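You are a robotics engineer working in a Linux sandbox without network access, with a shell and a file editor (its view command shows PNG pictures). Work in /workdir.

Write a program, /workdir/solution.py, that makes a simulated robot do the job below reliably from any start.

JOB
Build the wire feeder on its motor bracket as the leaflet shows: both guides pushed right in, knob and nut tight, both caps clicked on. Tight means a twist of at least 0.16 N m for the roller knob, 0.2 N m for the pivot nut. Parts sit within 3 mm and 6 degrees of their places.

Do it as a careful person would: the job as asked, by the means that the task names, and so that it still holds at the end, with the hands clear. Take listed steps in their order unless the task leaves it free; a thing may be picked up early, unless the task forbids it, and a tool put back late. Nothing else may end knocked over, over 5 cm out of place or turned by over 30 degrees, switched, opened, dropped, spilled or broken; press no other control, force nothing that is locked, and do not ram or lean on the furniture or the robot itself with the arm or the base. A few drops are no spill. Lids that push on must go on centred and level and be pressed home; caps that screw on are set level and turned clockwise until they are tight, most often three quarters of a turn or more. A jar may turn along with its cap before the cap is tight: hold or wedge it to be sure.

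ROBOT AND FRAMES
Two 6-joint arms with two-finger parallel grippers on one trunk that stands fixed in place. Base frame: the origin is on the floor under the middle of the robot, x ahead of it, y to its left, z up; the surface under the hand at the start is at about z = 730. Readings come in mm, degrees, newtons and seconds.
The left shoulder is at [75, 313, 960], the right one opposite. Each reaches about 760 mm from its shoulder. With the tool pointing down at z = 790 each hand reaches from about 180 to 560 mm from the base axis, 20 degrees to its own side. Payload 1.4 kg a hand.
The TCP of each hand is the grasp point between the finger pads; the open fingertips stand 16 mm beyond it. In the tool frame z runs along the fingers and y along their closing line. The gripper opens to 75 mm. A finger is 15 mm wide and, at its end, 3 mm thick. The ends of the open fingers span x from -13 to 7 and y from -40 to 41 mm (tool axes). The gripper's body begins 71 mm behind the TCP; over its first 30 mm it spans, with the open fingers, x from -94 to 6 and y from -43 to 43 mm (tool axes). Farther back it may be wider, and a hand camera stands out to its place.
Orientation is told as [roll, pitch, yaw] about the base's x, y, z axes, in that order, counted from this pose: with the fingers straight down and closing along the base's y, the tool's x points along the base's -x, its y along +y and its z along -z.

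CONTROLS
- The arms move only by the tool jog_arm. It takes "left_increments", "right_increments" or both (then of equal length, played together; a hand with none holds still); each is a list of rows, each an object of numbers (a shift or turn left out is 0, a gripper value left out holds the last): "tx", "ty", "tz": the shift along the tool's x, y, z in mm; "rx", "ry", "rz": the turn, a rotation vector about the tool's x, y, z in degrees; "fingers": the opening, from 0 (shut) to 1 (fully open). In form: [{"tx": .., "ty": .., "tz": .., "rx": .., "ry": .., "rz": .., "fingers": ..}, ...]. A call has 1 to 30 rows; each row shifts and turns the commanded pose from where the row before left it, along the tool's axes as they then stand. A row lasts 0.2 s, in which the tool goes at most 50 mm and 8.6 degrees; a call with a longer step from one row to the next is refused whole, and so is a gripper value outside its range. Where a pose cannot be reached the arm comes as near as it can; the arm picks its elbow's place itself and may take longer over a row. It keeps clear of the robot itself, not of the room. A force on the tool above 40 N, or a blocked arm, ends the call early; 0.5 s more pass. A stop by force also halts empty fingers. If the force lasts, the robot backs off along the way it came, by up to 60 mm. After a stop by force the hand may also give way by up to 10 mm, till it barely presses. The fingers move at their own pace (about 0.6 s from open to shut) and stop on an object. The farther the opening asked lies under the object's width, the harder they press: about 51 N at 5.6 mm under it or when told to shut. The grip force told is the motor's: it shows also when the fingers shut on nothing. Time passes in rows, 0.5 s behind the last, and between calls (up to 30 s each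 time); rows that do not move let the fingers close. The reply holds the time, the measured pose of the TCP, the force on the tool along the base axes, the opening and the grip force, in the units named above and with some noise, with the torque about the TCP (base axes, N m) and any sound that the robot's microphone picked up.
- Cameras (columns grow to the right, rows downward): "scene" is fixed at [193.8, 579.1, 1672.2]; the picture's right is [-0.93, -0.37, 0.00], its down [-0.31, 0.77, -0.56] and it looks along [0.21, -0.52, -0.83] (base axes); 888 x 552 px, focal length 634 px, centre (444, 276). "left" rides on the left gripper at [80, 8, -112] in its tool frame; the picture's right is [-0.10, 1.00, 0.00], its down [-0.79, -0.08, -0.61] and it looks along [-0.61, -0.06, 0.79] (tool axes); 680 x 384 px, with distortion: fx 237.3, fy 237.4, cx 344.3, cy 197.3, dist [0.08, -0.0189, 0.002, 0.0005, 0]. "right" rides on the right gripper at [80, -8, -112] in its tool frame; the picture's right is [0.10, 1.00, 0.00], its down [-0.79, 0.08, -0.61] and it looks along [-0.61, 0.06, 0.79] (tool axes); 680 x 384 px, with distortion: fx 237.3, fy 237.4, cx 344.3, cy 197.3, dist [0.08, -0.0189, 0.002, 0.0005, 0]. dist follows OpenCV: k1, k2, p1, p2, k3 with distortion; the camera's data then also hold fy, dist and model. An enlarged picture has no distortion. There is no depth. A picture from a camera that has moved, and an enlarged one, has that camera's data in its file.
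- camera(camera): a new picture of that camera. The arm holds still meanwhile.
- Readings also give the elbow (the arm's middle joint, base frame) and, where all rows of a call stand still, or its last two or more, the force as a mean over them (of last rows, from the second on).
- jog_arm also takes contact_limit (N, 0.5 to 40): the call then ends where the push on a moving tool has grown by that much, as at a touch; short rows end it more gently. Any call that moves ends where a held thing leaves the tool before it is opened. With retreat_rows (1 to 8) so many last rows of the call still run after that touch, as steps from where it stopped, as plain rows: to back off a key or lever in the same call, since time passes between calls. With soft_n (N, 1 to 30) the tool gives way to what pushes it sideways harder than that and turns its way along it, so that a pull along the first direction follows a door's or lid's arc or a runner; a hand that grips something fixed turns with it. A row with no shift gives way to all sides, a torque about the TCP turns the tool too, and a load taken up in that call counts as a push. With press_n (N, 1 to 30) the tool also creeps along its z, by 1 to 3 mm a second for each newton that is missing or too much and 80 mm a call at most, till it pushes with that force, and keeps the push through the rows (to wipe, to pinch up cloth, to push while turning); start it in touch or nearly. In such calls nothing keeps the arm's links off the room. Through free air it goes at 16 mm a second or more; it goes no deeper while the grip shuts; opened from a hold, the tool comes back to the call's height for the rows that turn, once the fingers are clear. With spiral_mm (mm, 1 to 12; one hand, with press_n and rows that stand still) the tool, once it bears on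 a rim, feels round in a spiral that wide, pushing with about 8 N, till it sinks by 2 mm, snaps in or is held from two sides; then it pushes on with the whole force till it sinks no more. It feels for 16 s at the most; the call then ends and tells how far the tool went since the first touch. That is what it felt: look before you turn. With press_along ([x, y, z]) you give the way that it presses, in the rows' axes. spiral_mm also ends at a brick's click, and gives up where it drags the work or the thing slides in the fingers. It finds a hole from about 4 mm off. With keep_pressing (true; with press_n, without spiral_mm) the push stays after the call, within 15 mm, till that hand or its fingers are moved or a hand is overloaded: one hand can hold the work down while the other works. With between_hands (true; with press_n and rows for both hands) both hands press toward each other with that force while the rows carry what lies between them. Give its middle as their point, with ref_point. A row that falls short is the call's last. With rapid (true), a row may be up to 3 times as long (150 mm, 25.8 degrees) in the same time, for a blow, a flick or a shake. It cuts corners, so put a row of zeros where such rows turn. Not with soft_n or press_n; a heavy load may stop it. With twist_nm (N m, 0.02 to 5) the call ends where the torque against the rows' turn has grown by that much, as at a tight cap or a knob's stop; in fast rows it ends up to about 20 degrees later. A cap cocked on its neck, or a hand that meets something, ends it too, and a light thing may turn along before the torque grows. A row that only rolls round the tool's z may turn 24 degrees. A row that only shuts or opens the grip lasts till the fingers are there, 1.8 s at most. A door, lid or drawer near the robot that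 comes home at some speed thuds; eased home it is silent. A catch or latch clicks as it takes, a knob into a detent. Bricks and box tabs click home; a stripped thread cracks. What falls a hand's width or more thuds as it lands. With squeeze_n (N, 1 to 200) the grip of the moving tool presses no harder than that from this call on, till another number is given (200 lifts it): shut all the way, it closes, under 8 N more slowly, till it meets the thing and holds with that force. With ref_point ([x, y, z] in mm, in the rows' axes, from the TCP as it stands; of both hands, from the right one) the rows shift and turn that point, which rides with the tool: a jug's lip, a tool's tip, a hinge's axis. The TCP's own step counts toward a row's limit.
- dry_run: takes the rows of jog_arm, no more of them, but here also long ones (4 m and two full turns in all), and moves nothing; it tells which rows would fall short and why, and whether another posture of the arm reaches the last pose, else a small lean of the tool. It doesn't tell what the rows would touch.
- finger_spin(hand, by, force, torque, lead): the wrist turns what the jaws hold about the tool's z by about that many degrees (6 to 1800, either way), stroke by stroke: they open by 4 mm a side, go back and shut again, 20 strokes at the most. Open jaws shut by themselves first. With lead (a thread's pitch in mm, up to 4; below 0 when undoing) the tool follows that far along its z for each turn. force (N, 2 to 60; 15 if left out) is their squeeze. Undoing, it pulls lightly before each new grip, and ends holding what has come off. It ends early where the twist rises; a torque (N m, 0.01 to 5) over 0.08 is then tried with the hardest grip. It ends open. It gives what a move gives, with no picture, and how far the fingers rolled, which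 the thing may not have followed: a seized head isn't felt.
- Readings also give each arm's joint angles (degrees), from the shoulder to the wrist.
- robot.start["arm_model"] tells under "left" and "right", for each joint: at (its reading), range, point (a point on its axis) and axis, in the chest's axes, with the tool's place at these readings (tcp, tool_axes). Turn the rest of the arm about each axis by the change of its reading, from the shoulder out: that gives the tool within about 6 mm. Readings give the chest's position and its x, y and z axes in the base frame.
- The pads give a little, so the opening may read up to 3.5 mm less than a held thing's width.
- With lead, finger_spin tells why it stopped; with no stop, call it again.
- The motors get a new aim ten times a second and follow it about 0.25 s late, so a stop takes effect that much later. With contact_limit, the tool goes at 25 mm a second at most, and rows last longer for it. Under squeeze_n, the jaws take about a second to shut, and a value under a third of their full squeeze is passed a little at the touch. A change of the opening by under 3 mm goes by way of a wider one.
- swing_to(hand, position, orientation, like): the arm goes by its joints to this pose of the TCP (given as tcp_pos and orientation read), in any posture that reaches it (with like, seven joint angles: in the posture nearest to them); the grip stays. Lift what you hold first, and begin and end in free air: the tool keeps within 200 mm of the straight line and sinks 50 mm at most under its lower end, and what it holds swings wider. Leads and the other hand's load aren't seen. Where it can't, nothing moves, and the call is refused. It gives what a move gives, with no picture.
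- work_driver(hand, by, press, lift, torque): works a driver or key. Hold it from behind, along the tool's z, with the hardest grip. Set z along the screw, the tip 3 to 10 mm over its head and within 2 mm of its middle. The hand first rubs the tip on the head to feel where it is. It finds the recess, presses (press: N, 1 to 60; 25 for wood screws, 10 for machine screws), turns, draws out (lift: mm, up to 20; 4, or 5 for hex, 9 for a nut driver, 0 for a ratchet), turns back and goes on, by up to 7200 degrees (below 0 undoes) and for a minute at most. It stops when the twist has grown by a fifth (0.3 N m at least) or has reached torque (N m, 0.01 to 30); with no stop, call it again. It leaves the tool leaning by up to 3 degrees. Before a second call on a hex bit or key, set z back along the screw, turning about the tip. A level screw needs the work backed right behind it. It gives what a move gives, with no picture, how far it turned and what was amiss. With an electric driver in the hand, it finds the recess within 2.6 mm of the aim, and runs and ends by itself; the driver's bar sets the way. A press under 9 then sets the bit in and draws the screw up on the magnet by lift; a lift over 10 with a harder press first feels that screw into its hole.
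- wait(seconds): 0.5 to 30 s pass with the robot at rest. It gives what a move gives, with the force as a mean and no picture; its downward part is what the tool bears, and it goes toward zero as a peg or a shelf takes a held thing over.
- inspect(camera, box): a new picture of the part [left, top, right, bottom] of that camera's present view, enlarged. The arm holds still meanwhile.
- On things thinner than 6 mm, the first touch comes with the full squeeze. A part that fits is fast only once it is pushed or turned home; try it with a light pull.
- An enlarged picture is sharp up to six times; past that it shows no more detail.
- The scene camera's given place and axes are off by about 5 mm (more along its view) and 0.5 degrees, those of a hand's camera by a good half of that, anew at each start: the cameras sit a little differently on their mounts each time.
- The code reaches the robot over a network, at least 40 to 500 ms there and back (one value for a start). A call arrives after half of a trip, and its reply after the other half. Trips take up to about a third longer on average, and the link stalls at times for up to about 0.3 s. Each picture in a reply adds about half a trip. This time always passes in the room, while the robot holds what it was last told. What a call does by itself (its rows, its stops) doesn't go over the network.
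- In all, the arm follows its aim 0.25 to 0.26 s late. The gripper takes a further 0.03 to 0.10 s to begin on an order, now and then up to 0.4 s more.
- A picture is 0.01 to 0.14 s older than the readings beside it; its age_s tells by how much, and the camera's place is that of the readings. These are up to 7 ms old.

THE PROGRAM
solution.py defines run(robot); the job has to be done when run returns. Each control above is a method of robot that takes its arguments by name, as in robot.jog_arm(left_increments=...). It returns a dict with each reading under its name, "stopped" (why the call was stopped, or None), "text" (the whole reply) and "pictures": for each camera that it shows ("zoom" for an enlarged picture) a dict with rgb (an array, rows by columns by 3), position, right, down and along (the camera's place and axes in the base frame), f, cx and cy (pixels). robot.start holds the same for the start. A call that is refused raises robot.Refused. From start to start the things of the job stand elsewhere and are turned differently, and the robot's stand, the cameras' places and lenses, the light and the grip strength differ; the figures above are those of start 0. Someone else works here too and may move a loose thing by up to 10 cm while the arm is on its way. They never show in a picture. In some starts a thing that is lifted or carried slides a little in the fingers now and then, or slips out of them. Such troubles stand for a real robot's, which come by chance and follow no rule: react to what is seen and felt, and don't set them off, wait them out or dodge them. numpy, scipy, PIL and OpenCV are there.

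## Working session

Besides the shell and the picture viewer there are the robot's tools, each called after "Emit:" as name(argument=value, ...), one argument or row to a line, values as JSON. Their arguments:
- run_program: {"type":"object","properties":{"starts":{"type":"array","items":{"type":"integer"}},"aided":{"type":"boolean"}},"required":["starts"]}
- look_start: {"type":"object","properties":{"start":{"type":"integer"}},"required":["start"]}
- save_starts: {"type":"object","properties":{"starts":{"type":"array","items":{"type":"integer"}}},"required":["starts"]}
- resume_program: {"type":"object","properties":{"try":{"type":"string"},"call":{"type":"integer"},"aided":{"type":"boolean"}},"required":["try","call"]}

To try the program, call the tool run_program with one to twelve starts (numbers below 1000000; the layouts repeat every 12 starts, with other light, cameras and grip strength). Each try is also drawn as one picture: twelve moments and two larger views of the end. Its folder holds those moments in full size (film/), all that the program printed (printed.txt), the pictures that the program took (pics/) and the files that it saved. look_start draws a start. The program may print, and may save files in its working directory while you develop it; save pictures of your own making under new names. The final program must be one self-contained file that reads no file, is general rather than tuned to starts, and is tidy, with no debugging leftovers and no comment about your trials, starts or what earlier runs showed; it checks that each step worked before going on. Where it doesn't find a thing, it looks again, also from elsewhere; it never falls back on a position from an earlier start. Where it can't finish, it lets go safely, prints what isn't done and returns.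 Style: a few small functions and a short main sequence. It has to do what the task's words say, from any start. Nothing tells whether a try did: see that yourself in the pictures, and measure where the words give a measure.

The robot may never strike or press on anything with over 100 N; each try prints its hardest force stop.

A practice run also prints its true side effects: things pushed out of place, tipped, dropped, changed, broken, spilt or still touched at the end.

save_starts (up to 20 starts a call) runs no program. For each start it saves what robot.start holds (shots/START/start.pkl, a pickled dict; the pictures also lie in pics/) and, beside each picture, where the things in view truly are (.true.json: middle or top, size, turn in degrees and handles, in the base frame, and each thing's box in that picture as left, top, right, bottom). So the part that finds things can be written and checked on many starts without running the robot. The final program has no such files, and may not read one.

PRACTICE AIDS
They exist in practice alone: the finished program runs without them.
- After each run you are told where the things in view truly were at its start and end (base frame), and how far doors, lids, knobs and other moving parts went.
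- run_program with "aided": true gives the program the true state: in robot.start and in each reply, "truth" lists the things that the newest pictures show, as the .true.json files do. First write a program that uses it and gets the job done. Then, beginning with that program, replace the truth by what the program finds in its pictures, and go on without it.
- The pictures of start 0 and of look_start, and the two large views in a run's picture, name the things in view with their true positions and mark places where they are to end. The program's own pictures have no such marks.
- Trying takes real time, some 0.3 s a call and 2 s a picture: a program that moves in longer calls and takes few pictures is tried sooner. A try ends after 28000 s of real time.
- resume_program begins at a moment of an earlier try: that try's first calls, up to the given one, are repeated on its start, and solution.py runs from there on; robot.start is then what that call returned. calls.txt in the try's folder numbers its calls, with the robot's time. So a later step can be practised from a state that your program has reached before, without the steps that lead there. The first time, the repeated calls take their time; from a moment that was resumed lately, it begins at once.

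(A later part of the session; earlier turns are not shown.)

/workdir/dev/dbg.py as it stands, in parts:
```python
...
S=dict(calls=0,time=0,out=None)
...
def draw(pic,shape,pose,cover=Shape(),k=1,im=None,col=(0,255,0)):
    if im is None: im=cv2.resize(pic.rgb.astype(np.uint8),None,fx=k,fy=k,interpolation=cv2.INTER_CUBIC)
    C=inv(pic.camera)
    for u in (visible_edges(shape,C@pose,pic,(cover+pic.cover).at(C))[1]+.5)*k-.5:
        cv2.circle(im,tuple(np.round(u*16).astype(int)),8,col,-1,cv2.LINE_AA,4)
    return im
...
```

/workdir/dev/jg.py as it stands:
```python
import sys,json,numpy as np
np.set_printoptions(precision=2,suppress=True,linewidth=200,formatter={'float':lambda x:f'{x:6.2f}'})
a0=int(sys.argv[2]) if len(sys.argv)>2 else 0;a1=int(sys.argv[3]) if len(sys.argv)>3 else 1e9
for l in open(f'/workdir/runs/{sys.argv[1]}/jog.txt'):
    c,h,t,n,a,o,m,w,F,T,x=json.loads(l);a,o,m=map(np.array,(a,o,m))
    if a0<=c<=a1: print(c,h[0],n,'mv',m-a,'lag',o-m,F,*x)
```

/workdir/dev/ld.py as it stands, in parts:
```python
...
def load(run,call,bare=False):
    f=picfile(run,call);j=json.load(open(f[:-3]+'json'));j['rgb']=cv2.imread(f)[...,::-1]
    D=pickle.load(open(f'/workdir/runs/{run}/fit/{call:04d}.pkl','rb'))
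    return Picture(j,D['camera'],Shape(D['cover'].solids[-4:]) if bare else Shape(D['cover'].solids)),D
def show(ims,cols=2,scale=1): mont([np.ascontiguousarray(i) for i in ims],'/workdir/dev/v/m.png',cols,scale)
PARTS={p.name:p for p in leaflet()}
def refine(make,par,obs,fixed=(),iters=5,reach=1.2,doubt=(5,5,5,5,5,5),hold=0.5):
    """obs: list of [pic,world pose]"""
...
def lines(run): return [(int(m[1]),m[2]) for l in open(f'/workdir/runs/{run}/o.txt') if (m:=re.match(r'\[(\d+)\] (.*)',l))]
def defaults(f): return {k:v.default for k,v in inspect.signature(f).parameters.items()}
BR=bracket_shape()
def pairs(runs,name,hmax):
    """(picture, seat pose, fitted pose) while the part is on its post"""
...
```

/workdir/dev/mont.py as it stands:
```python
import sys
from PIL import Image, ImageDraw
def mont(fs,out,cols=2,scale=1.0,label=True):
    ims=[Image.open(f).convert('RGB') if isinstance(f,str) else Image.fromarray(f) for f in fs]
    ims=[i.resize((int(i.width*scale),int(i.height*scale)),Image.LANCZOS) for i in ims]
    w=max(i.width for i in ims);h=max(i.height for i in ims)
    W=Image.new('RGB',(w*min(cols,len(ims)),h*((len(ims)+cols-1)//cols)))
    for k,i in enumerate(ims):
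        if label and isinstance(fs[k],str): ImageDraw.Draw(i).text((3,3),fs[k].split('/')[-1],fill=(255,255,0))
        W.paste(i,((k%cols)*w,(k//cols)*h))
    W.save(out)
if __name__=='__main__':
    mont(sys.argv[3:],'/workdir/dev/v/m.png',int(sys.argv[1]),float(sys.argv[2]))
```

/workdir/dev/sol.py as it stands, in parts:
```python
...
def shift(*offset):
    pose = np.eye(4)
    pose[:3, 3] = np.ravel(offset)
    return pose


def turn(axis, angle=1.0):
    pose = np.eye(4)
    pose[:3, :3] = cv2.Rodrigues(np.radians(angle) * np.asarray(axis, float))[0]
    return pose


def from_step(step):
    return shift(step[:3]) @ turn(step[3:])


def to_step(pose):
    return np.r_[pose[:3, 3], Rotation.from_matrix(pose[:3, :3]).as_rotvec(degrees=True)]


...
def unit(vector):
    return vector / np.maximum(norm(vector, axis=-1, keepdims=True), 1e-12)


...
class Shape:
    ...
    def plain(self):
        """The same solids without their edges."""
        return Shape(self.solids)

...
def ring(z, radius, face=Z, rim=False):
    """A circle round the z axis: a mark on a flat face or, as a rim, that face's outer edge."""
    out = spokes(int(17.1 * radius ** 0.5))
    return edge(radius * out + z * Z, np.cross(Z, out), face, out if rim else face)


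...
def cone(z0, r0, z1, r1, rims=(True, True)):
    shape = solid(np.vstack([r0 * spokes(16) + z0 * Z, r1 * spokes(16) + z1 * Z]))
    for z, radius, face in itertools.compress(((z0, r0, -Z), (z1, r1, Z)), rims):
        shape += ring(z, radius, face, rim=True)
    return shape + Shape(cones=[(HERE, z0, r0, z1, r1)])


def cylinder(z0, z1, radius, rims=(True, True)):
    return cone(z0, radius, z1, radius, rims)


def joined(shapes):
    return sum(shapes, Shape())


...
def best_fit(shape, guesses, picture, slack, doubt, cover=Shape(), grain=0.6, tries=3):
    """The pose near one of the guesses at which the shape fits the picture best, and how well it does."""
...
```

View /workdir/dev/v/m.png

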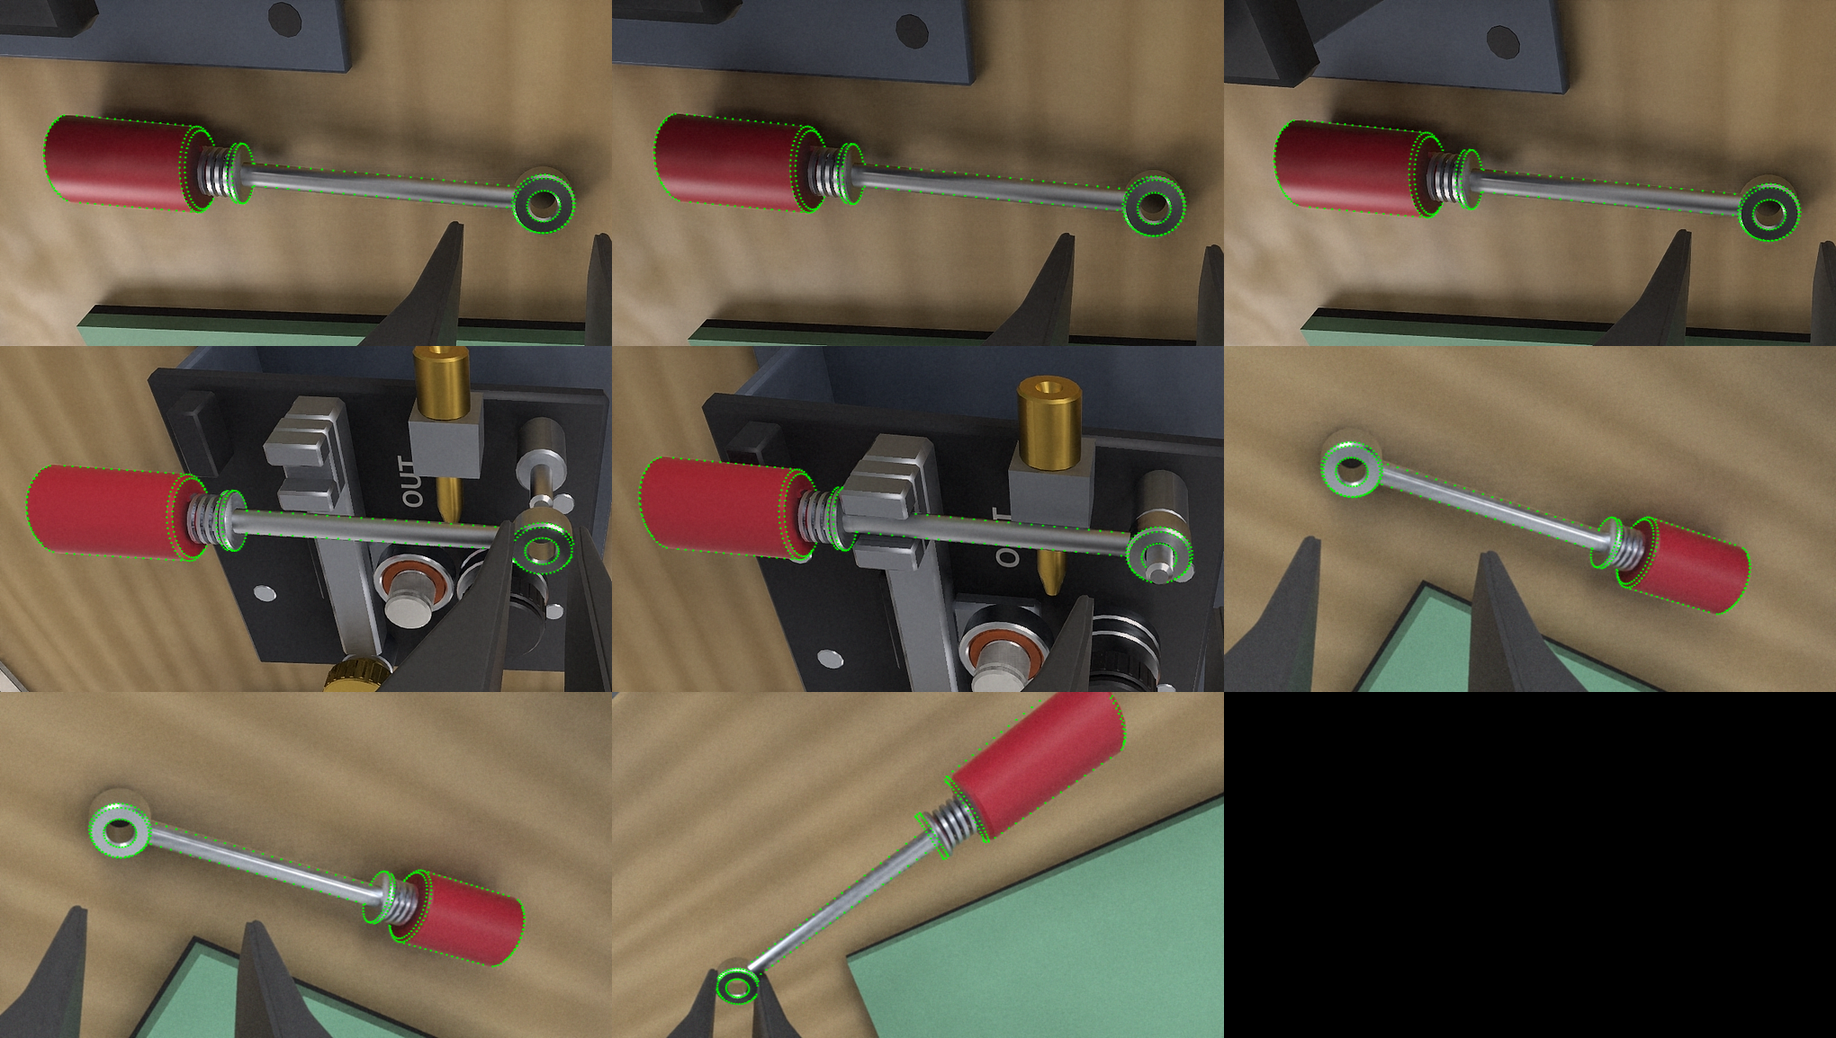

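```bash
cd /workdir/dev && cat > h2.py <<'E'
from ld import *
def lever(re=8,ze=7.1,rt=7.1,rh=4.0,rr=2.6,x1=71.9,rw=7,x2=73,x3=81.3,r3=9.1,x4=82,rk=9.97,x5=110.9,r6=9.2,x6=111.6):
    eye=cylinder(0,ze,re,NO_RIM).plain()+ring(ze,re,rim=True)+cone(ze,re,8,rt,UPPER_RIM)+ring(8,rh)
    rod=cylinder(6,x1,rr,NO_RIM)+cylinder(x1,x2,rw)+cylinder(x2,x3,5.8).plain()
    knob=cone(x3,r3,x4,rk,LOWER_RIM)+cylinder(x4,x5,rk)+cone(x5,rk,x6,r6,UPPER_RIM)
    return eye+(rod+knob).at(shift(0,0,4)@turn(Y,90))
P=PARTS['tension lever'];obs=[];ims=[]
for c,l in lines('029_start9'):
    if c>=937 and l.startswith('bracket') and c in (937,940,945,962,965,971,977,1021):
        p,D=load('029_start9',c);T,q=best_fit(BR,[D['T']],p,2,(3,)*6,joined(x.shape.plain().at(D['T']@x.seat) for x in list(PARTS.values())[:9]));S=T@P.seat
        p,D=load('029_start9',c,c<950)
        T2,q2=best_fit(lever(),[S],p,3,(5,5,5,3,3,3));print(c,q,q2,to_step(inv(D['T'])@T),to_step(inv(S)@T2),unit((inv(S)@p.camera)[:3,3]))
        ims.append(draw(p,lever(),S,k=1.4))
show(ims[1::2],2)
E
python3 h2.py
```

```text
937 0.7491703614185817 0.6621047569909292 [-0.01  0.   -0.   -0.    0.    0.  ] [ 0.05  0.16  0.29 -0.21  0.1  -0.06] [ 0.05 -0.61  0.79]
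940 0.7511920427173882 0.6669872809365283 [-0.01 -0.   -0.01  0.   -0.    0.  ] [ 0.08  0.15  0.27 -0.48 -0.   -0.08] [ 0.04 -0.61  0.79]
945 0.7497255589784582 0.623369267183388 [ 0.    0.    0.    0.   -0.01 -0.  ] [ 0.08  0.25 -0.   -1.63  0.48 -0.16] [ 0.04 -0.53  0.84]
962 0.8314886417361695 0.6178941490021592 [-0. -0. -0. -0.  0.  0.] [-0.15  0.71 -1.09 -1.85 -0.33 -0.62] [ 0.17 -0.41  0.9 ]
965 0.8597954208534085 0.6458135280756866 [ 0.   -0.01 -0.01 -0.01 -0.02  0.  ] [-0.01  0.51 -0.48 -2.14  0.22 -0.41] [ 0.17 -0.42  0.89]
971 0.8406730537451186 0.685706000079267 [ 0.02  0.   -0.    0.   -0.04 -0.01] [-0.26 -0.04  0.66 -2.16  0.67 -0.18] [ 0.17 -0.43  0.89]
977 0.8493895466572303 0.6737735353790547 [ 0.01 -0.   -0.   -0.   -0.02 -0.  ] [-0.16  0.3   0.06 -2.    0.4  -0.33] [ 0.18 -0.45  0.88]
1021 0.6856671773158545 0.5998613120293972 [ 0.01  0.01  0.01  0.01 -0.02 -0.01] [-0.37  0.3  -0.38 -1.58 -0.13 -0.44] [ 0.17 -0.37  0.91]
```

View /workdir/dev/v/m.png

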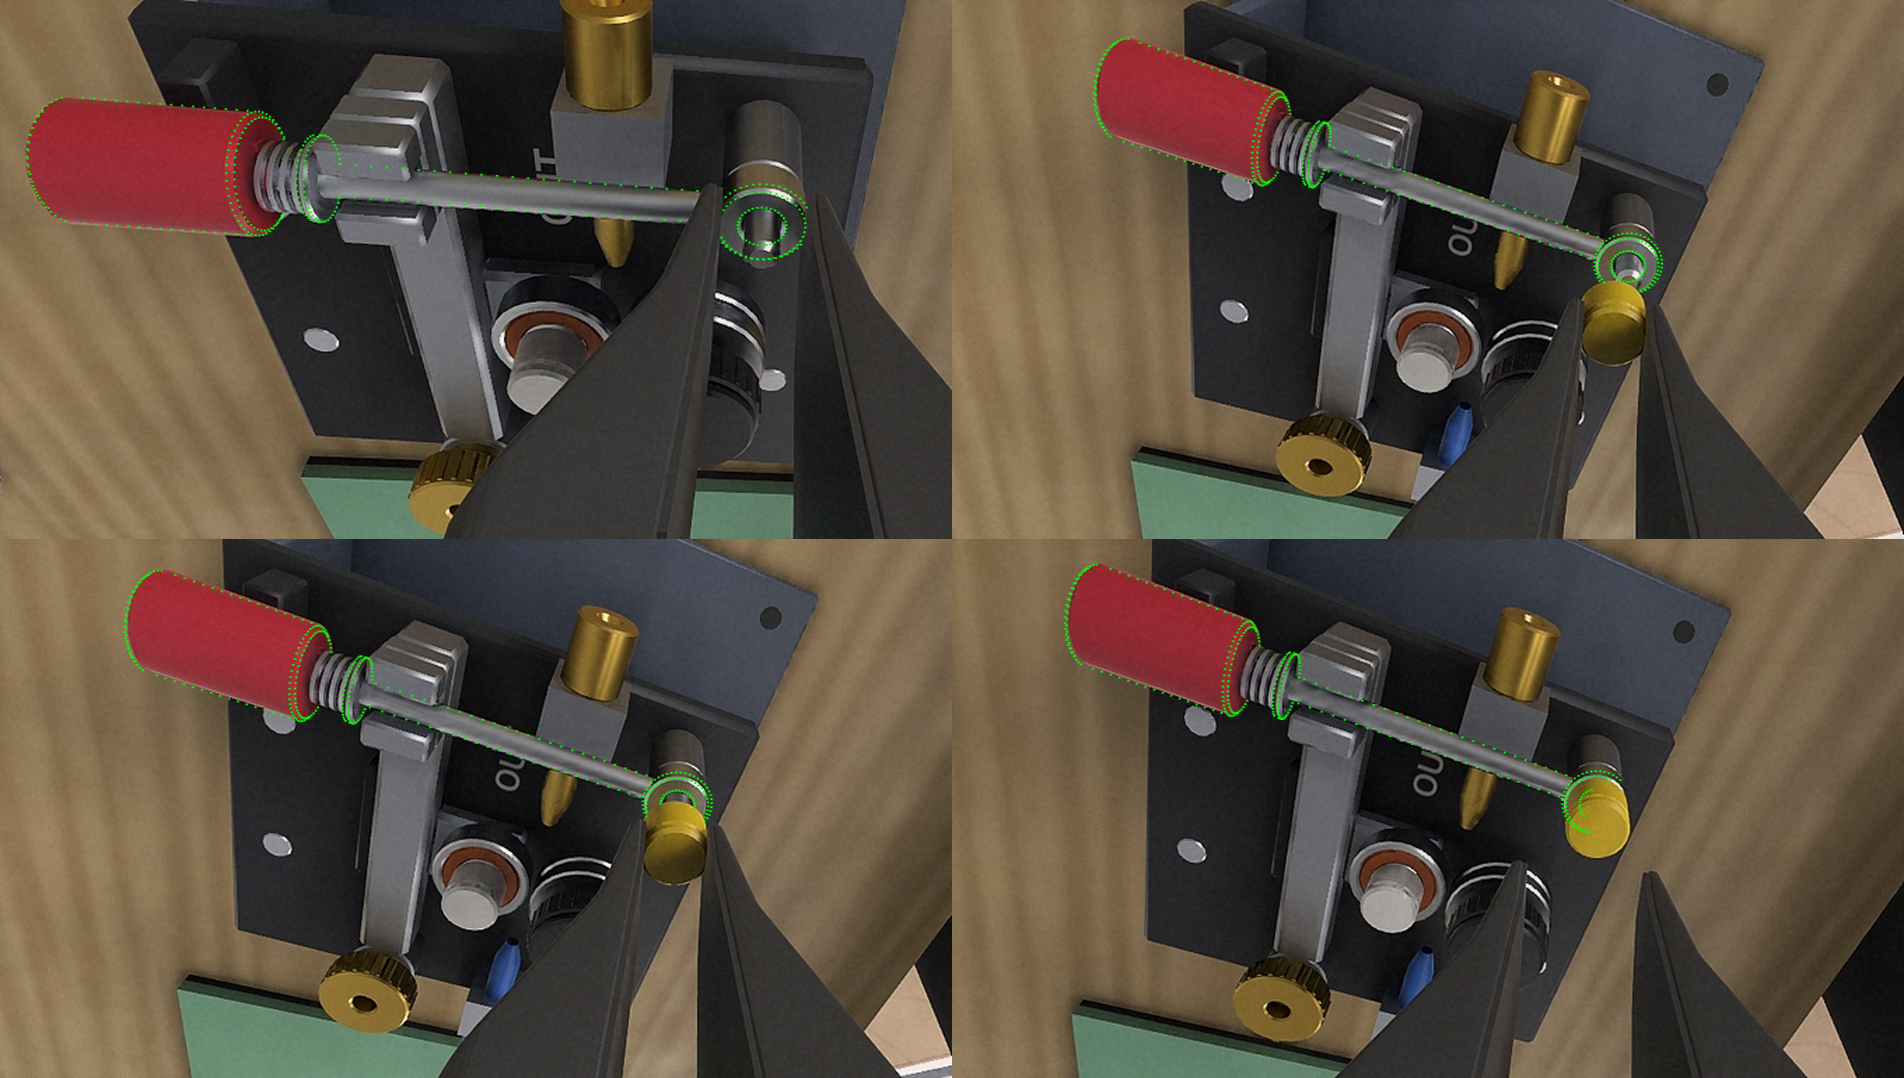

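```bash
cd /workdir/dev && cat > h3.py <<'E'
from ld import *
def lever(re=8,ze=7.1,rt=7.1,rh=4.0,rr=2.6,x1=71.9,rw=7,x2=73,x3=81.3,r3=9.1,x4=82,rk=9.97,x5=110.9):
    eye=cylinder(0,ze,re,NO_RIM)+ring(ze,re,rim=True)+cone(ze,re,8,rt,UPPER_RIM)+ring(8,rh)
    rod=cylinder(6,x1,rr,NO_RIM)+cylinder(x1,x2,rw)+cylinder(x2,x3,5.8).plain()
    knob=cone(x3,r3,x4,rk,LOWER_RIM)+cylinder(x4,x5,rk)
    return eye+(rod+knob).at(shift(0,0,4)@turn(Y,90))
P=PARTS['tension lever'];obs=[]
for c in (937,945,962,965,971):
    p,D=load('029_start9',c,c<950);obs.append([p,D['T']@P.seat,(.03,.03,.01,.05,.05,1)])
for r,cs in (('029_start9',(831,833,843,845,857,869,877,881,938,946)),('029_start1',(857,860,863,898,903))):
    for c in cs:
        p,D=load(r,c)
        T,q=best_fit(lever(),[D['T']@turn(Y,a)@shift(0,0,z) for a in (0,-3,3) for z in (0,-5)],p,4,(6,6,6,5,5,5));obs.append([p,T])
par=refine(lever,defaults(lever),obs,fixed=('re',),iters=4,reach=.6)
for p,T,*_ in obs: print(T[:3,3],T[:3,2],T[2,0]*57)
def cap(r=7,z0=.4,g1=8.28,g2=9.54,z1=11,rt=6.35):
    groove = ring(g1, r, rim=True) + ring(g2, r, rim=True)
    return cylinder(z0, z1, r) + groove + cone(z1, r, 12, rt, UPPER_RIM)
ims=[]
for n in ('bearing cap','lever cap'):
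    for p,S,T,*w in pairs(['029_start9'],n,13):
        print(n,w,to_step(inv(S)@T),unit((inv(S)@p.camera)[:3,3]))
    ims+=[p.rgb.astype(np.uint8)[:,150:530],draw(p,cap(),T)[:,150:530],draw(p,cap(),S@shift(0,0,1))[:,150:530]]
show(ims,3,1.5)
E
python3 h3.py; grep 'swing' ../runs/029_start9/o.txt | tail -3
```

```text
rms,q [0.1 0.6] re=8.00 ze=7.03 rt=7.23 rh=4.05 rr=2.67 x1=71.83 rw=7.02 x2=72.99 x3=81.21 r3=9.11 x4=82.05 rk=9.97 x5=110.68
[ 334.24 -162.55  814.74] [-0.   -0.01  1.  ] 0.26275955465490625
[ 335.17 -163.43  815.62] [ 0.   -0.01  1.  ] -0.06394393052832986
[ 334.42 -162.65  815.06] [ 0.   -0.01  1.  ] -0.23015759981485062
[ 334.55 -162.97  815.01] [ 0.   -0.02  1.  ] -0.21283741144393833
[ 334.64 -163.96  814.7 ] [ 0.01 -0.01  1.  ] -0.3410853521093996
[ 499.83 -239.96  729.05] [0.07 0.03 1.  ] 3.810217232511019
[ 500.48 -239.05  729.7 ] [0.07 0.02 1.  ] 3.5616570195598674
[ 497.52 -236.76  727.85] [0.07 0.01 1.  ] 3.962849799416501
[ 497.68 -236.53  728.2 ] [0.07 0.02 1.  ] 3.9917643553746833
[ 504.44 -236.16  729.89] [0.09 0.43 0.9 ] 3.827630001941253
[ 503.62 -236.03  729.6 ] [0.07 0.03 1.  ] 3.656501861623961
[ 503.13 -233.61  762.33] [ 0.07 -0.09  0.99] 4.320362034971383
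[ 334.53 -161.49  839.2 ] [-0.01  0.05  1.  ] 0.8444812306484345
[ 334.26 -162.43  814.66] [-0.    0.03  1.  ] 0.2887581627879062
[ 335.27 -163.52  815.38] [0.   0.08 1.  ] -0.04173918994800487
[ 286.81 -430.27  724.28] [ 0.27 -0.06  0.96] 5.038030052844664
[ 284.38 -432.06  729.66] [ 0.32 -0.05  0.95] 4.529327673633267
[ 288.63 -429.3   724.28] [ 0.26 -0.06  0.96] 5.0134210361121685
[ 285.27 -431.73  728.59] [ 0.28 -0.07  0.96] 5.958084650427937
[ 283.97 -431.01  768.38] [ 0.32 -0.04  0.95] 4.929436272483854
bearing cap ['029_start9', 766, False] [-0.18  0.53 12.64 -0.23  0.38 59.67] [-0.2  -0.43  0.88]
bearing cap ['029_start9', 769, False] [-0.16  0.67 12.47  0.09 -0.21 59.64] [-0.2  -0.43  0.88]
bearing cap ['029_start9', 772, False] [-0.39  0.64 12.19 -0.13  0.37 59.9 ] [-0.2  -0.43  0.88]
bearing cap ['029_start9', 775, False] [-0.44  0.41 12.11 -0.22  0.49 59.82] [-0.2  -0.43  0.88]
bearing cap ['029_start9', 778, False] [-0.53  0.05 12.12 -0.24  0.44 59.58] [-0.21 -0.43  0.88]
bearing cap ['029_start9', 781, False] [-0.3  -1.68  4.87 -0.7   0.24 59.87] [-0.21 -0.46  0.86]
bearing cap ['029_start9', 784, False] [-0.28 -1.7   5.12 -0.57  0.37 60.26] [-0.21 -0.46  0.87]
bearing cap ['029_start9', 828, True] [-0.53 -0.9   2.73 -0.75  0.24 -0.13] [-0.2  -0.38  0.9 ]
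lever cap ['029_start9', 966, False] [  -1.85    2.74   11.84   -0.09    0.71 -164.92] [0.44 0.18 0.88]
lever cap ['029_start9', 969, False] [  -0.64    0.91   11.69    0.19    0.25 -164.94] [0.45 0.17 0.88]
lever cap ['029_start9', 972, False] [  -0.33    0.59   10.09    0.22    0.31 -164.97] [0.45 0.17 0.87]
lever cap ['029_start9', 975, False] [   0.92    0.43    4.81    0.68   -0.33 -165.08] [0.47 0.18 0.87]
lever cap ['029_start9', 978, False] [   0.85    0.48    4.      0.8    -0.21 -165.04] [0.47 0.18 0.86]
lever cap ['029_start9', 1022, True] [ 1.48  0.59  4.18  0.05 -0.3   0.  ] [0.39 0.18 0.9 ]
[1016] swing tension lever [ 0.5   0.28  0.39 -0.02 -0.16 -0.62] 0.49
[1021] swing pressure arm [ 0.26  0.41 -0.25 -0.02 -0.14 -0.18] 0.63
[1021] swing tension lever [ 0.16  0.15  0.91  0.01 -0.21 -0.6 ] 0.48
```

View /workdir/dev/v/m.png

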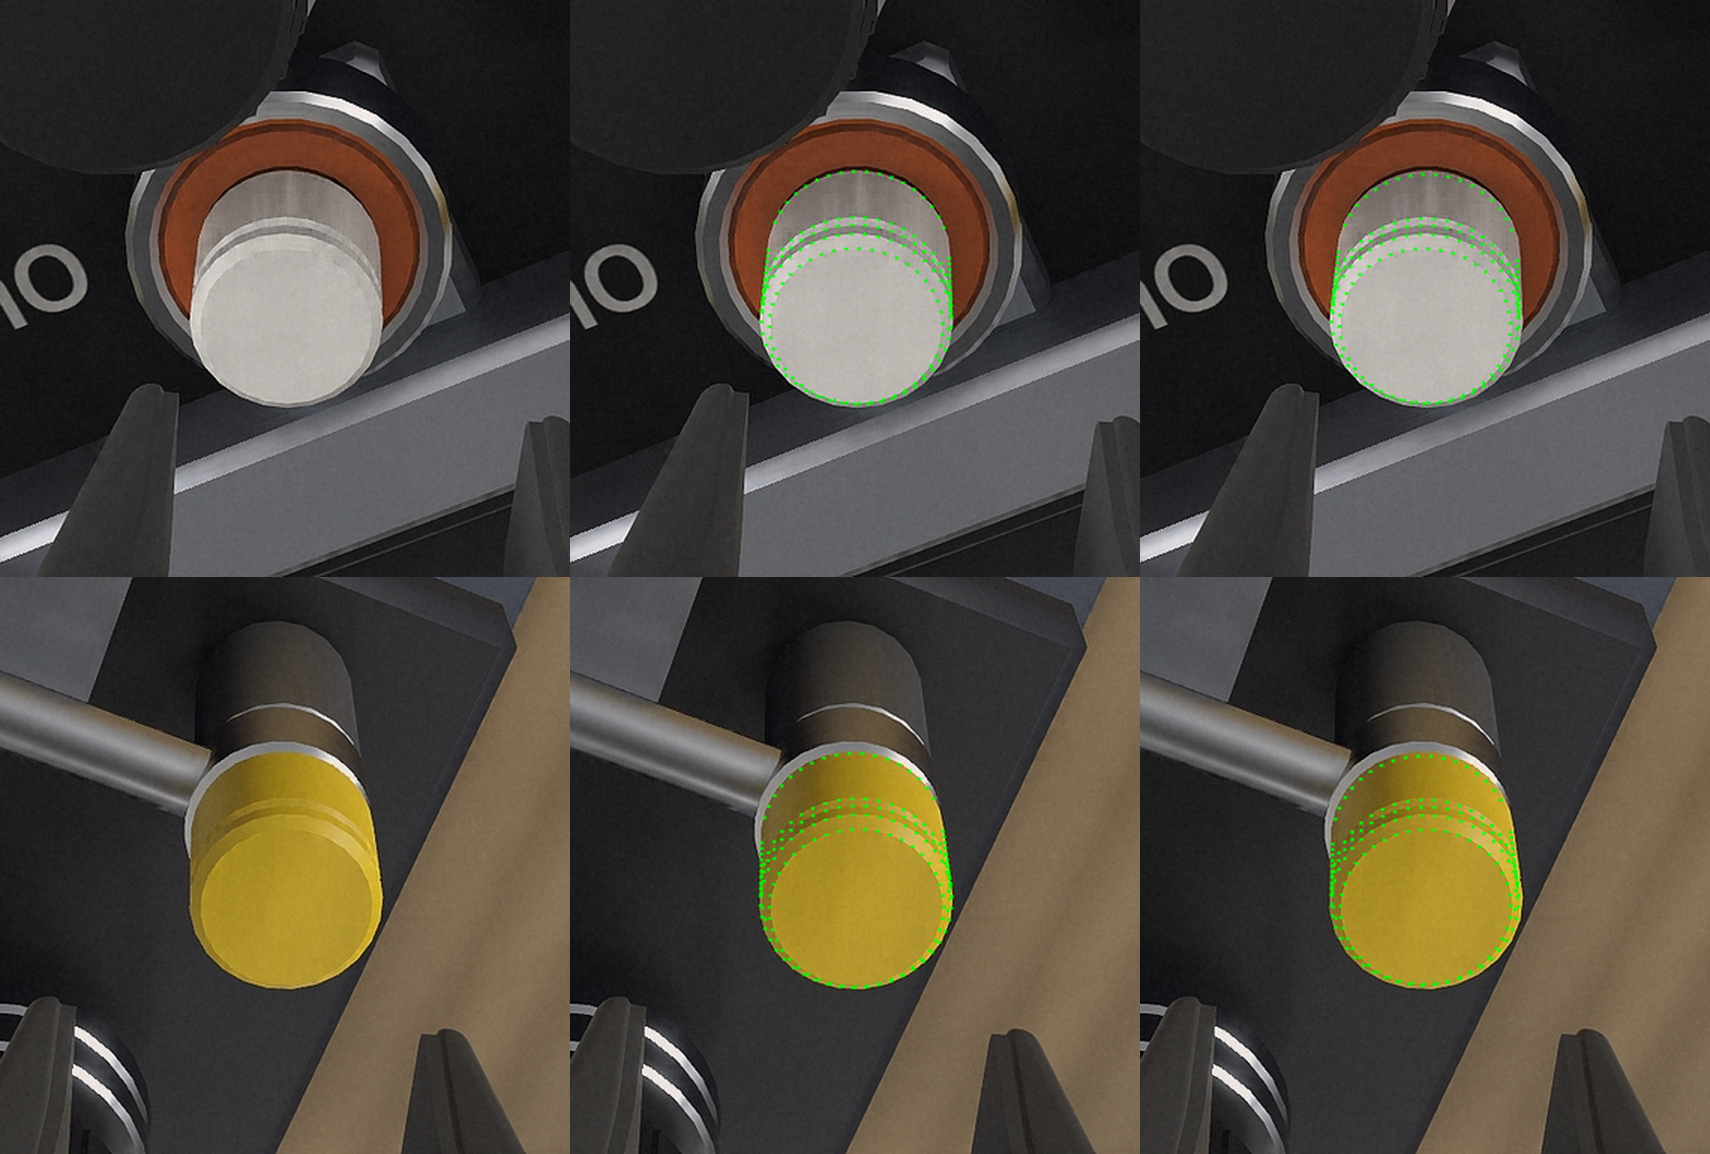

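```bash
cd /workdir/dev && cat > h4.py <<'E'
from ld import *
def cap(r=7.15,z0=.2,g1=8.28,g2=9.54,z1=11,rt=6.45):
    groove = ring(g1, r, rim=True) + ring(g2, r, rim=True)
    return cylinder(z0, z1, r) + groove + cone(z1, r, 12, rt, UPPER_RIM)
obs=[];r='029_start9';L=lines(r)
A=PARTS['pressure arm']
for n,cs in (('bearing cap',(796,802,811,828)),('lever cap',(990,996,1005,1022))):
    for c in cs:
        pb,Db=load(r,c-1);p,D=load(r,c);T=best_fit(BR,[Db['T']],pb,2,(3,)*6)[0];S=T@PARTS[n].seat
        if 'bear' in n:
            sw=[l for k,l in L if k==c-1 and l.startswith('swing pressure')][0];S=T@A.home@from_step(np.array(sw.split('[')[1].split(']')[0].split(),float))@inv(A.home)@PARTS[n].home
        obs.append([p,S@shift(0,0,1),(.02,.02,.003,.1,.1,.1)])
S0=[o[1] for o in obs]
for c in (753,755,760,950,952):
    p,D=load(r,c);obs.append([p,best_fit(cap(),[D['T']],p,2,(6,6,6,3,3,1))[0]])
par=refine(cap,defaults(cap),obs,iters=4,reach=.5)
for (p,T,_),S in zip(obs,S0):
    T2,q=best_fit(cap(**par),[T],p,3,(6,6,6,5,5,.01));print(to_step(inv(S)@T),to_step(inv(S)@T2),q)
for n,h in (('pressure bearing',3),('inlet guide',3),('outlet guide',3),('drive roller',3),('pressure arm',3)):
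    for p,S,T,*w in pairs(['029_start9','029_start1'],n,h): print(n,w,to_step(inv(S)@T)[:3],(inv(S)@T)[:2,2]*57)
E
python3 h4.py; sed -n '/\[693\] CHECK/,/\[750\]/p' ../runs/029_start9/o.txt | grep 'off\|held' | cut -c1-120
```

```text
rms,q [0.06 0.74] r=7.19 z0=-0.02 g1=8.23 g2=9.63 z1=10.99 rt=6.43
[ 0.04  0.05  0.   -0.3   0.14  0.  ] [ 0.28  0.11 -0.18 -0.68 -0.53  0.  ] 0.8450673470734815
[ 0.01  0.01  0.   -0.11  0.01  0.  ] [ 0.13  0.05 -0.19 -0.56 -0.49  0.  ] 0.854504747114054
[-0.04 -0.01 -0.    0.02 -0.16 -0.  ] [-0.12 -0.2   0.18 -0.53 -0.53 -0.  ] 0.8252696683804441
[-0.1  -0.03 -0.    0.15 -0.31  0.  ] [-0.31 -0.26  0.32 -0.05  0.    0.  ] 0.9004135529656804
[-0.02 -0.03  0.    0.19 -0.07  0.  ] [-0.25 -0.05 -0.36  0.94  0.11  0.  ] 0.8757979880811844
[-0.02 -0.04  0.    0.21 -0.03  0.  ] [-0.26 -0.06 -0.29  1.36  0.45  0.  ] 0.9083292659661578
[ 0.01 -0.01 -0.    0.08  0.05  0.  ] [-0.23 -0.08 -0.39  0.34  0.26  0.  ] 0.902468134323502
[-0.02 -0.05  0.    0.17 -0.1  -0.  ] [ 0.42  0.11  1.06 -0.02 -0.16 -0.  ] 0.8699851482495187
pressure bearing ['029_start9', 727, False] [-0.17  2.83  1.75] [0.12 5.24]
pressure bearing ['029_start9', 731, False] [1.81 4.97 4.33] [ 0.89 -0.03]
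pressure bearing ['029_start9', 736, False] [ -4.05  -1.39 -11.37] [1.26 7.27]
pressure bearing ['029_start9', 739, False] [ 38.63 -18.4  -71.35] [0.37 6.22]
pressure bearing ['029_start9', 742, False] [-1.96  0.83 -2.53] [0.6  0.24]
pressure bearing ['029_start9', 745, False] [-2.05  1.52 -2.58] [0.45 0.38]
pressure bearing ['029_start9', 750, True] [ 0.26 -0.1  -0.8 ] [-0.32  0.13]
pressure bearing ['029_start1', 732, False] [0.2  2.3  2.19] [-0.06 -0.94]
pressure bearing ['029_start1', 735, False] [ 0.15  2.46 -1.27] [-0.03 -0.65]
pressure bearing ['029_start1', 738, False] [ 0.36  2.72 -1.59] [ 0.07 -0.68]
pressure bearing ['029_start1', 743, True] [ 0.58  0.64 -1.46] [ 0.1  -0.02]
inlet guide ['029_start9', 130, False] [-0.15  0.35  0.46] [ 0.07 -0.07]
inlet guide ['029_start9', 133, False] [-0.1   0.34  0.54] [ 0.14 -0.2 ]
inlet guide ['029_start9', 138, True] [-0.45  0.42  0.35] [-0.44 -0.29]
inlet guide ['029_start1', 111, False] [-0.56 -0.22 -0.3 ] [ 0.24 -0.13]
inlet guide ['029_start1', 114, False] [-0.11 -0.42  0.01] [ 0.46 -0.2 ]
inlet guide ['029_start1', 119, True] [-0.68  0.23  0.48] [-0.47 -0.24]
outlet guide ['029_start9', 195, False] [ 0.19 -0.25  2.64] [-0.93  0.36]
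outlet guide ['029_start9', 198, False] [0.24 0.04 0.68] [-0.56 -0.05]
outlet guide ['029_start9', 201, False] [-0.28 -0.    0.38] [ 1.14 -0.03]
outlet guide ['029_start9', 207, True] [0.76 0.35 0.32] [-0.34  0.  ]
outlet guide ['029_start1', 182, False] [ 0.44  0.06 -1.27] [0.58 2.12]
outlet guide ['029_start1', 185, False] [ 0.57 -0.25  0.21] [-0.4   0.08]
outlet guide ['029_start1', 188, False] [ 0.67  0.57 -0.74] [-0.28  0.16]
outlet guide ['029_start1', 193, True] [ 1.09 -0.13  0.23] [ 0.6  -0.06]
drive roller ['029_start9', 239, False] [-0.29  0.28 -0.26] [-0.96  0.61]
drive roller ['029_start9', 242, False] [-0.46  0.45 -0.43] [0.27 0.35]
drive roller ['029_start9', 247, True] [-0.34  0.21 -0.42] [ 0.01 -0.12]
drive roller ['029_start1', 225, False] [-1.25 -0.61 -1.05] [2.63 0.89]
drive roller ['029_start1', 228, False] [-1.58 -0.34 -1.56] [3.16 1.13]
drive roller ['029_start1', 233, True] [ 0.03  0.34 -0.24] [ 0.09 -0.18]
pressure arm ['029_start9', 426, False] [0.01 0.07 1.53] [-0.08 -0.32]
pressure arm ['029_start9', 429, False] [-0.37  0.56  1.11] [ 0.22 -0.3 ]
pressure arm ['029_start9', 432, False] [0.18 0.14 0.49] [-0.1  -0.09]
pressure arm ['029_start9', 437, True] [ 0.28  0.26 -0.04] [-0.22 -0.29]
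pressure arm ['029_start1', 422, False] [-0.18 -0.09  1.52] [-0.25 -0.14]
pressure arm ['029_start1', 425, False] [-0.01  0.21  0.6 ] [-0.07  0.2 ]
pressure arm ['029_start1', 430, True] [0.21 0.75 0.3 ] [ 0.28 -0.29]
[706] held pressure bearing [ 2.47 -0.01 20.45] [ 0.86  0.01  1.33 -0.04 -0.08 -0.  ] 0.81
[709] held pressure bearing [ 2.96 -0.06 20.  ] [-0.6  -0.05  0.3  -0.08  1.02  0.01] 0.81
[709] off [ 0.61 -4.45] 27.17 [-1.49  0.49  0.29] 0 [0.5, -0.2, 1.5]
[712] held pressure bearing [ 2.62 -0.06 20.26] [ 0.4   0.   -0.16 -0.06 -0.85 -0.  ] 0.79
[712] off [ 0.87 -4.08] 25.61 [-0.11 -0.13  0.14] 0 [0.9, -0.6, 8.6]
[715] held pressure bearing [ 3.14 -0.1  19.76] [-0.63 -0.04  0.34 -0.07  1.04  0.02] 0.77
[715] off [-1.45 -1.39] 18.61 [-1.22 -0.31  0.28] 0 [-3.3, -1.3, 0.8]
[718] held pressure bearing [ 2.98 -0.1  19.89] [ 0.19 -0.01 -0.08 -0.07 -0.39 -0.  ] 0.76
[718] off [0.06 1.63] 14.87 [ 0.96  0.07 -0.13] 0 [3.6, 1.7, -0.6]
[721] held pressure bearing [ 2.83 -0.1  19.96] [ 0.16  0.   -0.03 -0.06 -0.69 -0.  ] 0.70
[721] off [0.17 2.06] 11.15 [ 1.07  0.11 -0.  ] 0 [-5.8, -2.1, 0.3]
[724] held pressure bearing [ 1.83 -0.07 21.09] [ 1.27  0.04 -0.81 -0.06 -2.41 -0.04] 0.58
[724] off [-0.15  3.03] 5.78 [ 3.02 -0.22 -0.46] 0 [-6.1, -2.5, 0.6]
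[728] held pressure bearing [ 2.82 -0.46 19.38] [-1.36 -0.4   1.43 -0.02 11.23  0.09] 0.38
[728] off [0.11 1.59] 2.16 [-10.04  -0.07  -0.24] 0 [-3.5, -1.8, 0.1]
[732] held pressure bearing [15.86  6.1  23.79] [-10.03   6.64  -9.37  -0.02  27.21   0.2 ] 0.26
[732] off [-6.59 -7.01] -9.24 [-27.18   0.82   0.02] 0 [5.8, 3.5, -1.1]
[736] held pressure bearing [17.69  3.3  23.37] [-1.46 -2.79 -1.2  -0.17  5.79  0.06] 0.73
[736] off [-4.03 -1.68] -11.27 [-7.33  1.23 -0.07] 0 [7.0, 5.3, -6.4]
[739] held pressure bearing [15.58  2.95 20.49] [-1.3  -0.39  3.33 -0.04  2.73  0.07] 0.74
[739] off [-3.42 -1.52] -7.03 [-6.23  0.49 -1.04] 0 [6.2, 2.6, -5.5]
[742] held pressure bearing [11.33  1.57 18.71] [ 0.57 -1.43  4.55 -0.22  0.26  0.  ] 0.74
[742] off [-1.98  0.78] -2.35 [-0.27  0.56 -1.02] 0 [4.8, -0.4, -4.1]
[745] held pressure bearing [11.16  1.58 19.35] [ 0.64  0.01 -0.16 -0.21  0.15  0.  ] 0.76
[745] off [-1.98  1.63] -2.43 [-0.39  0.43 -0.62] 1 [3.6, 4.6, -6.3]
```

```bash
cd /workdir && python3 dev/mont.py 3 0.9 runs/029_start9/fit/0706.jpg runs/029_start9/fit/0712.jpg runs/029_start9/fit/0721.jpg runs/029_start9/fit/0724.jpg runs/029_start9/fit/0727.jpg runs/029_start9/fit/0731.jpg runs/029_start1/fit/0732.jpg runs/029_start1/fit/0738.jpg runs/029_start1/fit/0743.jpg; python3 dev/jg.py 029_start9 700 747 | cut -c1-160; grep -o '^\[7[0-4][0-9], .*' runs/029_start9/jog.txt | python3 -c "
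import sys,json
print([(j[0],j[7]) for j in map(json.loads,sys.stdin)])"
```

```text
700 r 1 mv [ -0.05   0.26   0.17  -0.48   0.26   0.14] lag [ -0.26   0.84   1.98  -1.94   0.45   0.71] [-0.9, -1.6, 4.5]
701 r 1 mv [  0.08  -0.22   0.41  -0.34  -0.20  -0.08] lag [ -0.16   0.95   1.57  -1.61  -0.14   0.12] [1.5, -0.2, 4.2]
702 r 1 mv [ -0.00   0.41  -0.93   0.55   0.10   0.00] lag [ -0.43   0.66   1.12  -2.15   0.54   0.52] [-2.7, -0.9, 0.5]
703 r 1 mv [ -0.03  -0.26   0.41  -0.57  -0.10   0.00] lag [ -0.39  -0.90   2.10  -1.58   0.27   0.50] [10.2, 2.8, -0.5]
704 r 1 mv [ -0.03  -0.24   0.57  -0.38   0.22   0.03] lag [ -0.37  -0.66   1.53  -1.20   0.04   0.48] [7.0, 1.9, -0.4]
705 r 3 mv [ -0.05  -2.97  -2.27   5.33  -0.04  -0.04] lag [ -0.42  -1.22   0.56  -0.34   0.17   0.57] [1.6, 1.0, -2.7]
707 r 20 mv [ 14.38 -36.92  48.98  -8.53 -11.82 -46.19] lag [ -0.56   0.99   1.08  -1.39   0.15   0.27] [0.5, -0.2, 1.5]
710 r 3 mv [  0.54   0.08   0.32  -0.43  -0.85  -0.31] lag [ -0.37   1.33   2.02  -3.17  -0.79  -0.00] [0.9, -0.6, 8.6]
713 r 3 mv [ -0.35   1.59  -0.67  -0.81   0.03   0.22] lag [ -0.80   0.47   0.67  -1.90   0.33   0.84] [-3.3, -1.3, 0.8]
716 r 3 mv [ -0.08  -1.00   2.51  -3.31  -0.79  -0.21] lag [ -0.67  -0.59   1.39  -1.38  -0.20   0.07] [3.6, 1.7, -0.6]
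719 r 3 mv [ -0.16   0.89  -0.36   0.09   0.52   0.14] lag [ -0.79   0.86   0.58  -0.62   0.50   0.86] [-5.8, -2.1, 0.3]
722 r 3 mv [  0.03   0.89  -0.30  -0.09  -0.04  -0.50] lag [ -0.86   0.91   0.43  -0.26   1.04   0.61] [-6.1, -2.5, 0.6]
725 r 3 mv [ -0.66   1.73  -1.65   1.37   1.63   0.60] lag [ -0.91   1.03   0.11   0.23   1.00   1.05] [-3.5, -1.8, 0.1]
729 r 3 mv [  3.02  -6.21  11.82 -14.13  -6.48  -1.38] lag [ -0.04  -0.82   1.78  -1.44  -0.62   0.13] [5.8, 3.5, -1.1]
733 r 5 mv [  8.98  -8.04  25.23 -36.85 -19.16   1.11] lag [ -0.22  -1.52   1.18  -1.71  -2.29   2.24] [7.0, 5.3, -6.4]
737 r 4 mv [  2.62  -0.64   5.66  -8.73  -4.06   1.84] lag [ -0.16  -1.27   1.17  -3.15  -2.80   2.07] [6.2, 2.6, -5.5]
740 r 3 mv [  1.84   1.12   5.72 -12.60  -2.69   3.35] lag [ -0.37   0.51   1.15  -1.59  -1.67   1.74] [4.8, -0.4, -4.1]
743 r 1 mv [ -0.44  -0.50   1.07  -1.34   1.15   1.00] lag [ -0.62  -1.03   1.66  -1.89  -0.11   1.51] [3.6, 4.6, -6.3]
746 r 1 mv [  0.20   0.08   0.04  -0.11  -0.03  -0.25] lag [ -0.73  -0.24   1.11  -1.17   0.03   0.69] [2.5, 1.0, -5.1]
747 r 1 mv [ -0.11   0.01  -0.08   0.17   0.05  -0.07] lag [ -0.62  -0.25   1.19  -1.34  -0.02   0.75] [-0.2, -0.6, -0.1]
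[(700, 38.1), (701, 38.1), (702, 38.1), (703, 38.1), (704, 24.8), (705, 24.8), (707, 24.8), (710, 24.8), (713, 24.8), (716, 24.8), (719, 24.8), (722, 24.8), (725, 24.8), (729, 24.8), (733, 24.6), (737, 24.5), (740, 24.4), (743, 24.4), (746, 24.4), (747, 34.3), (748, 34.3)]
```

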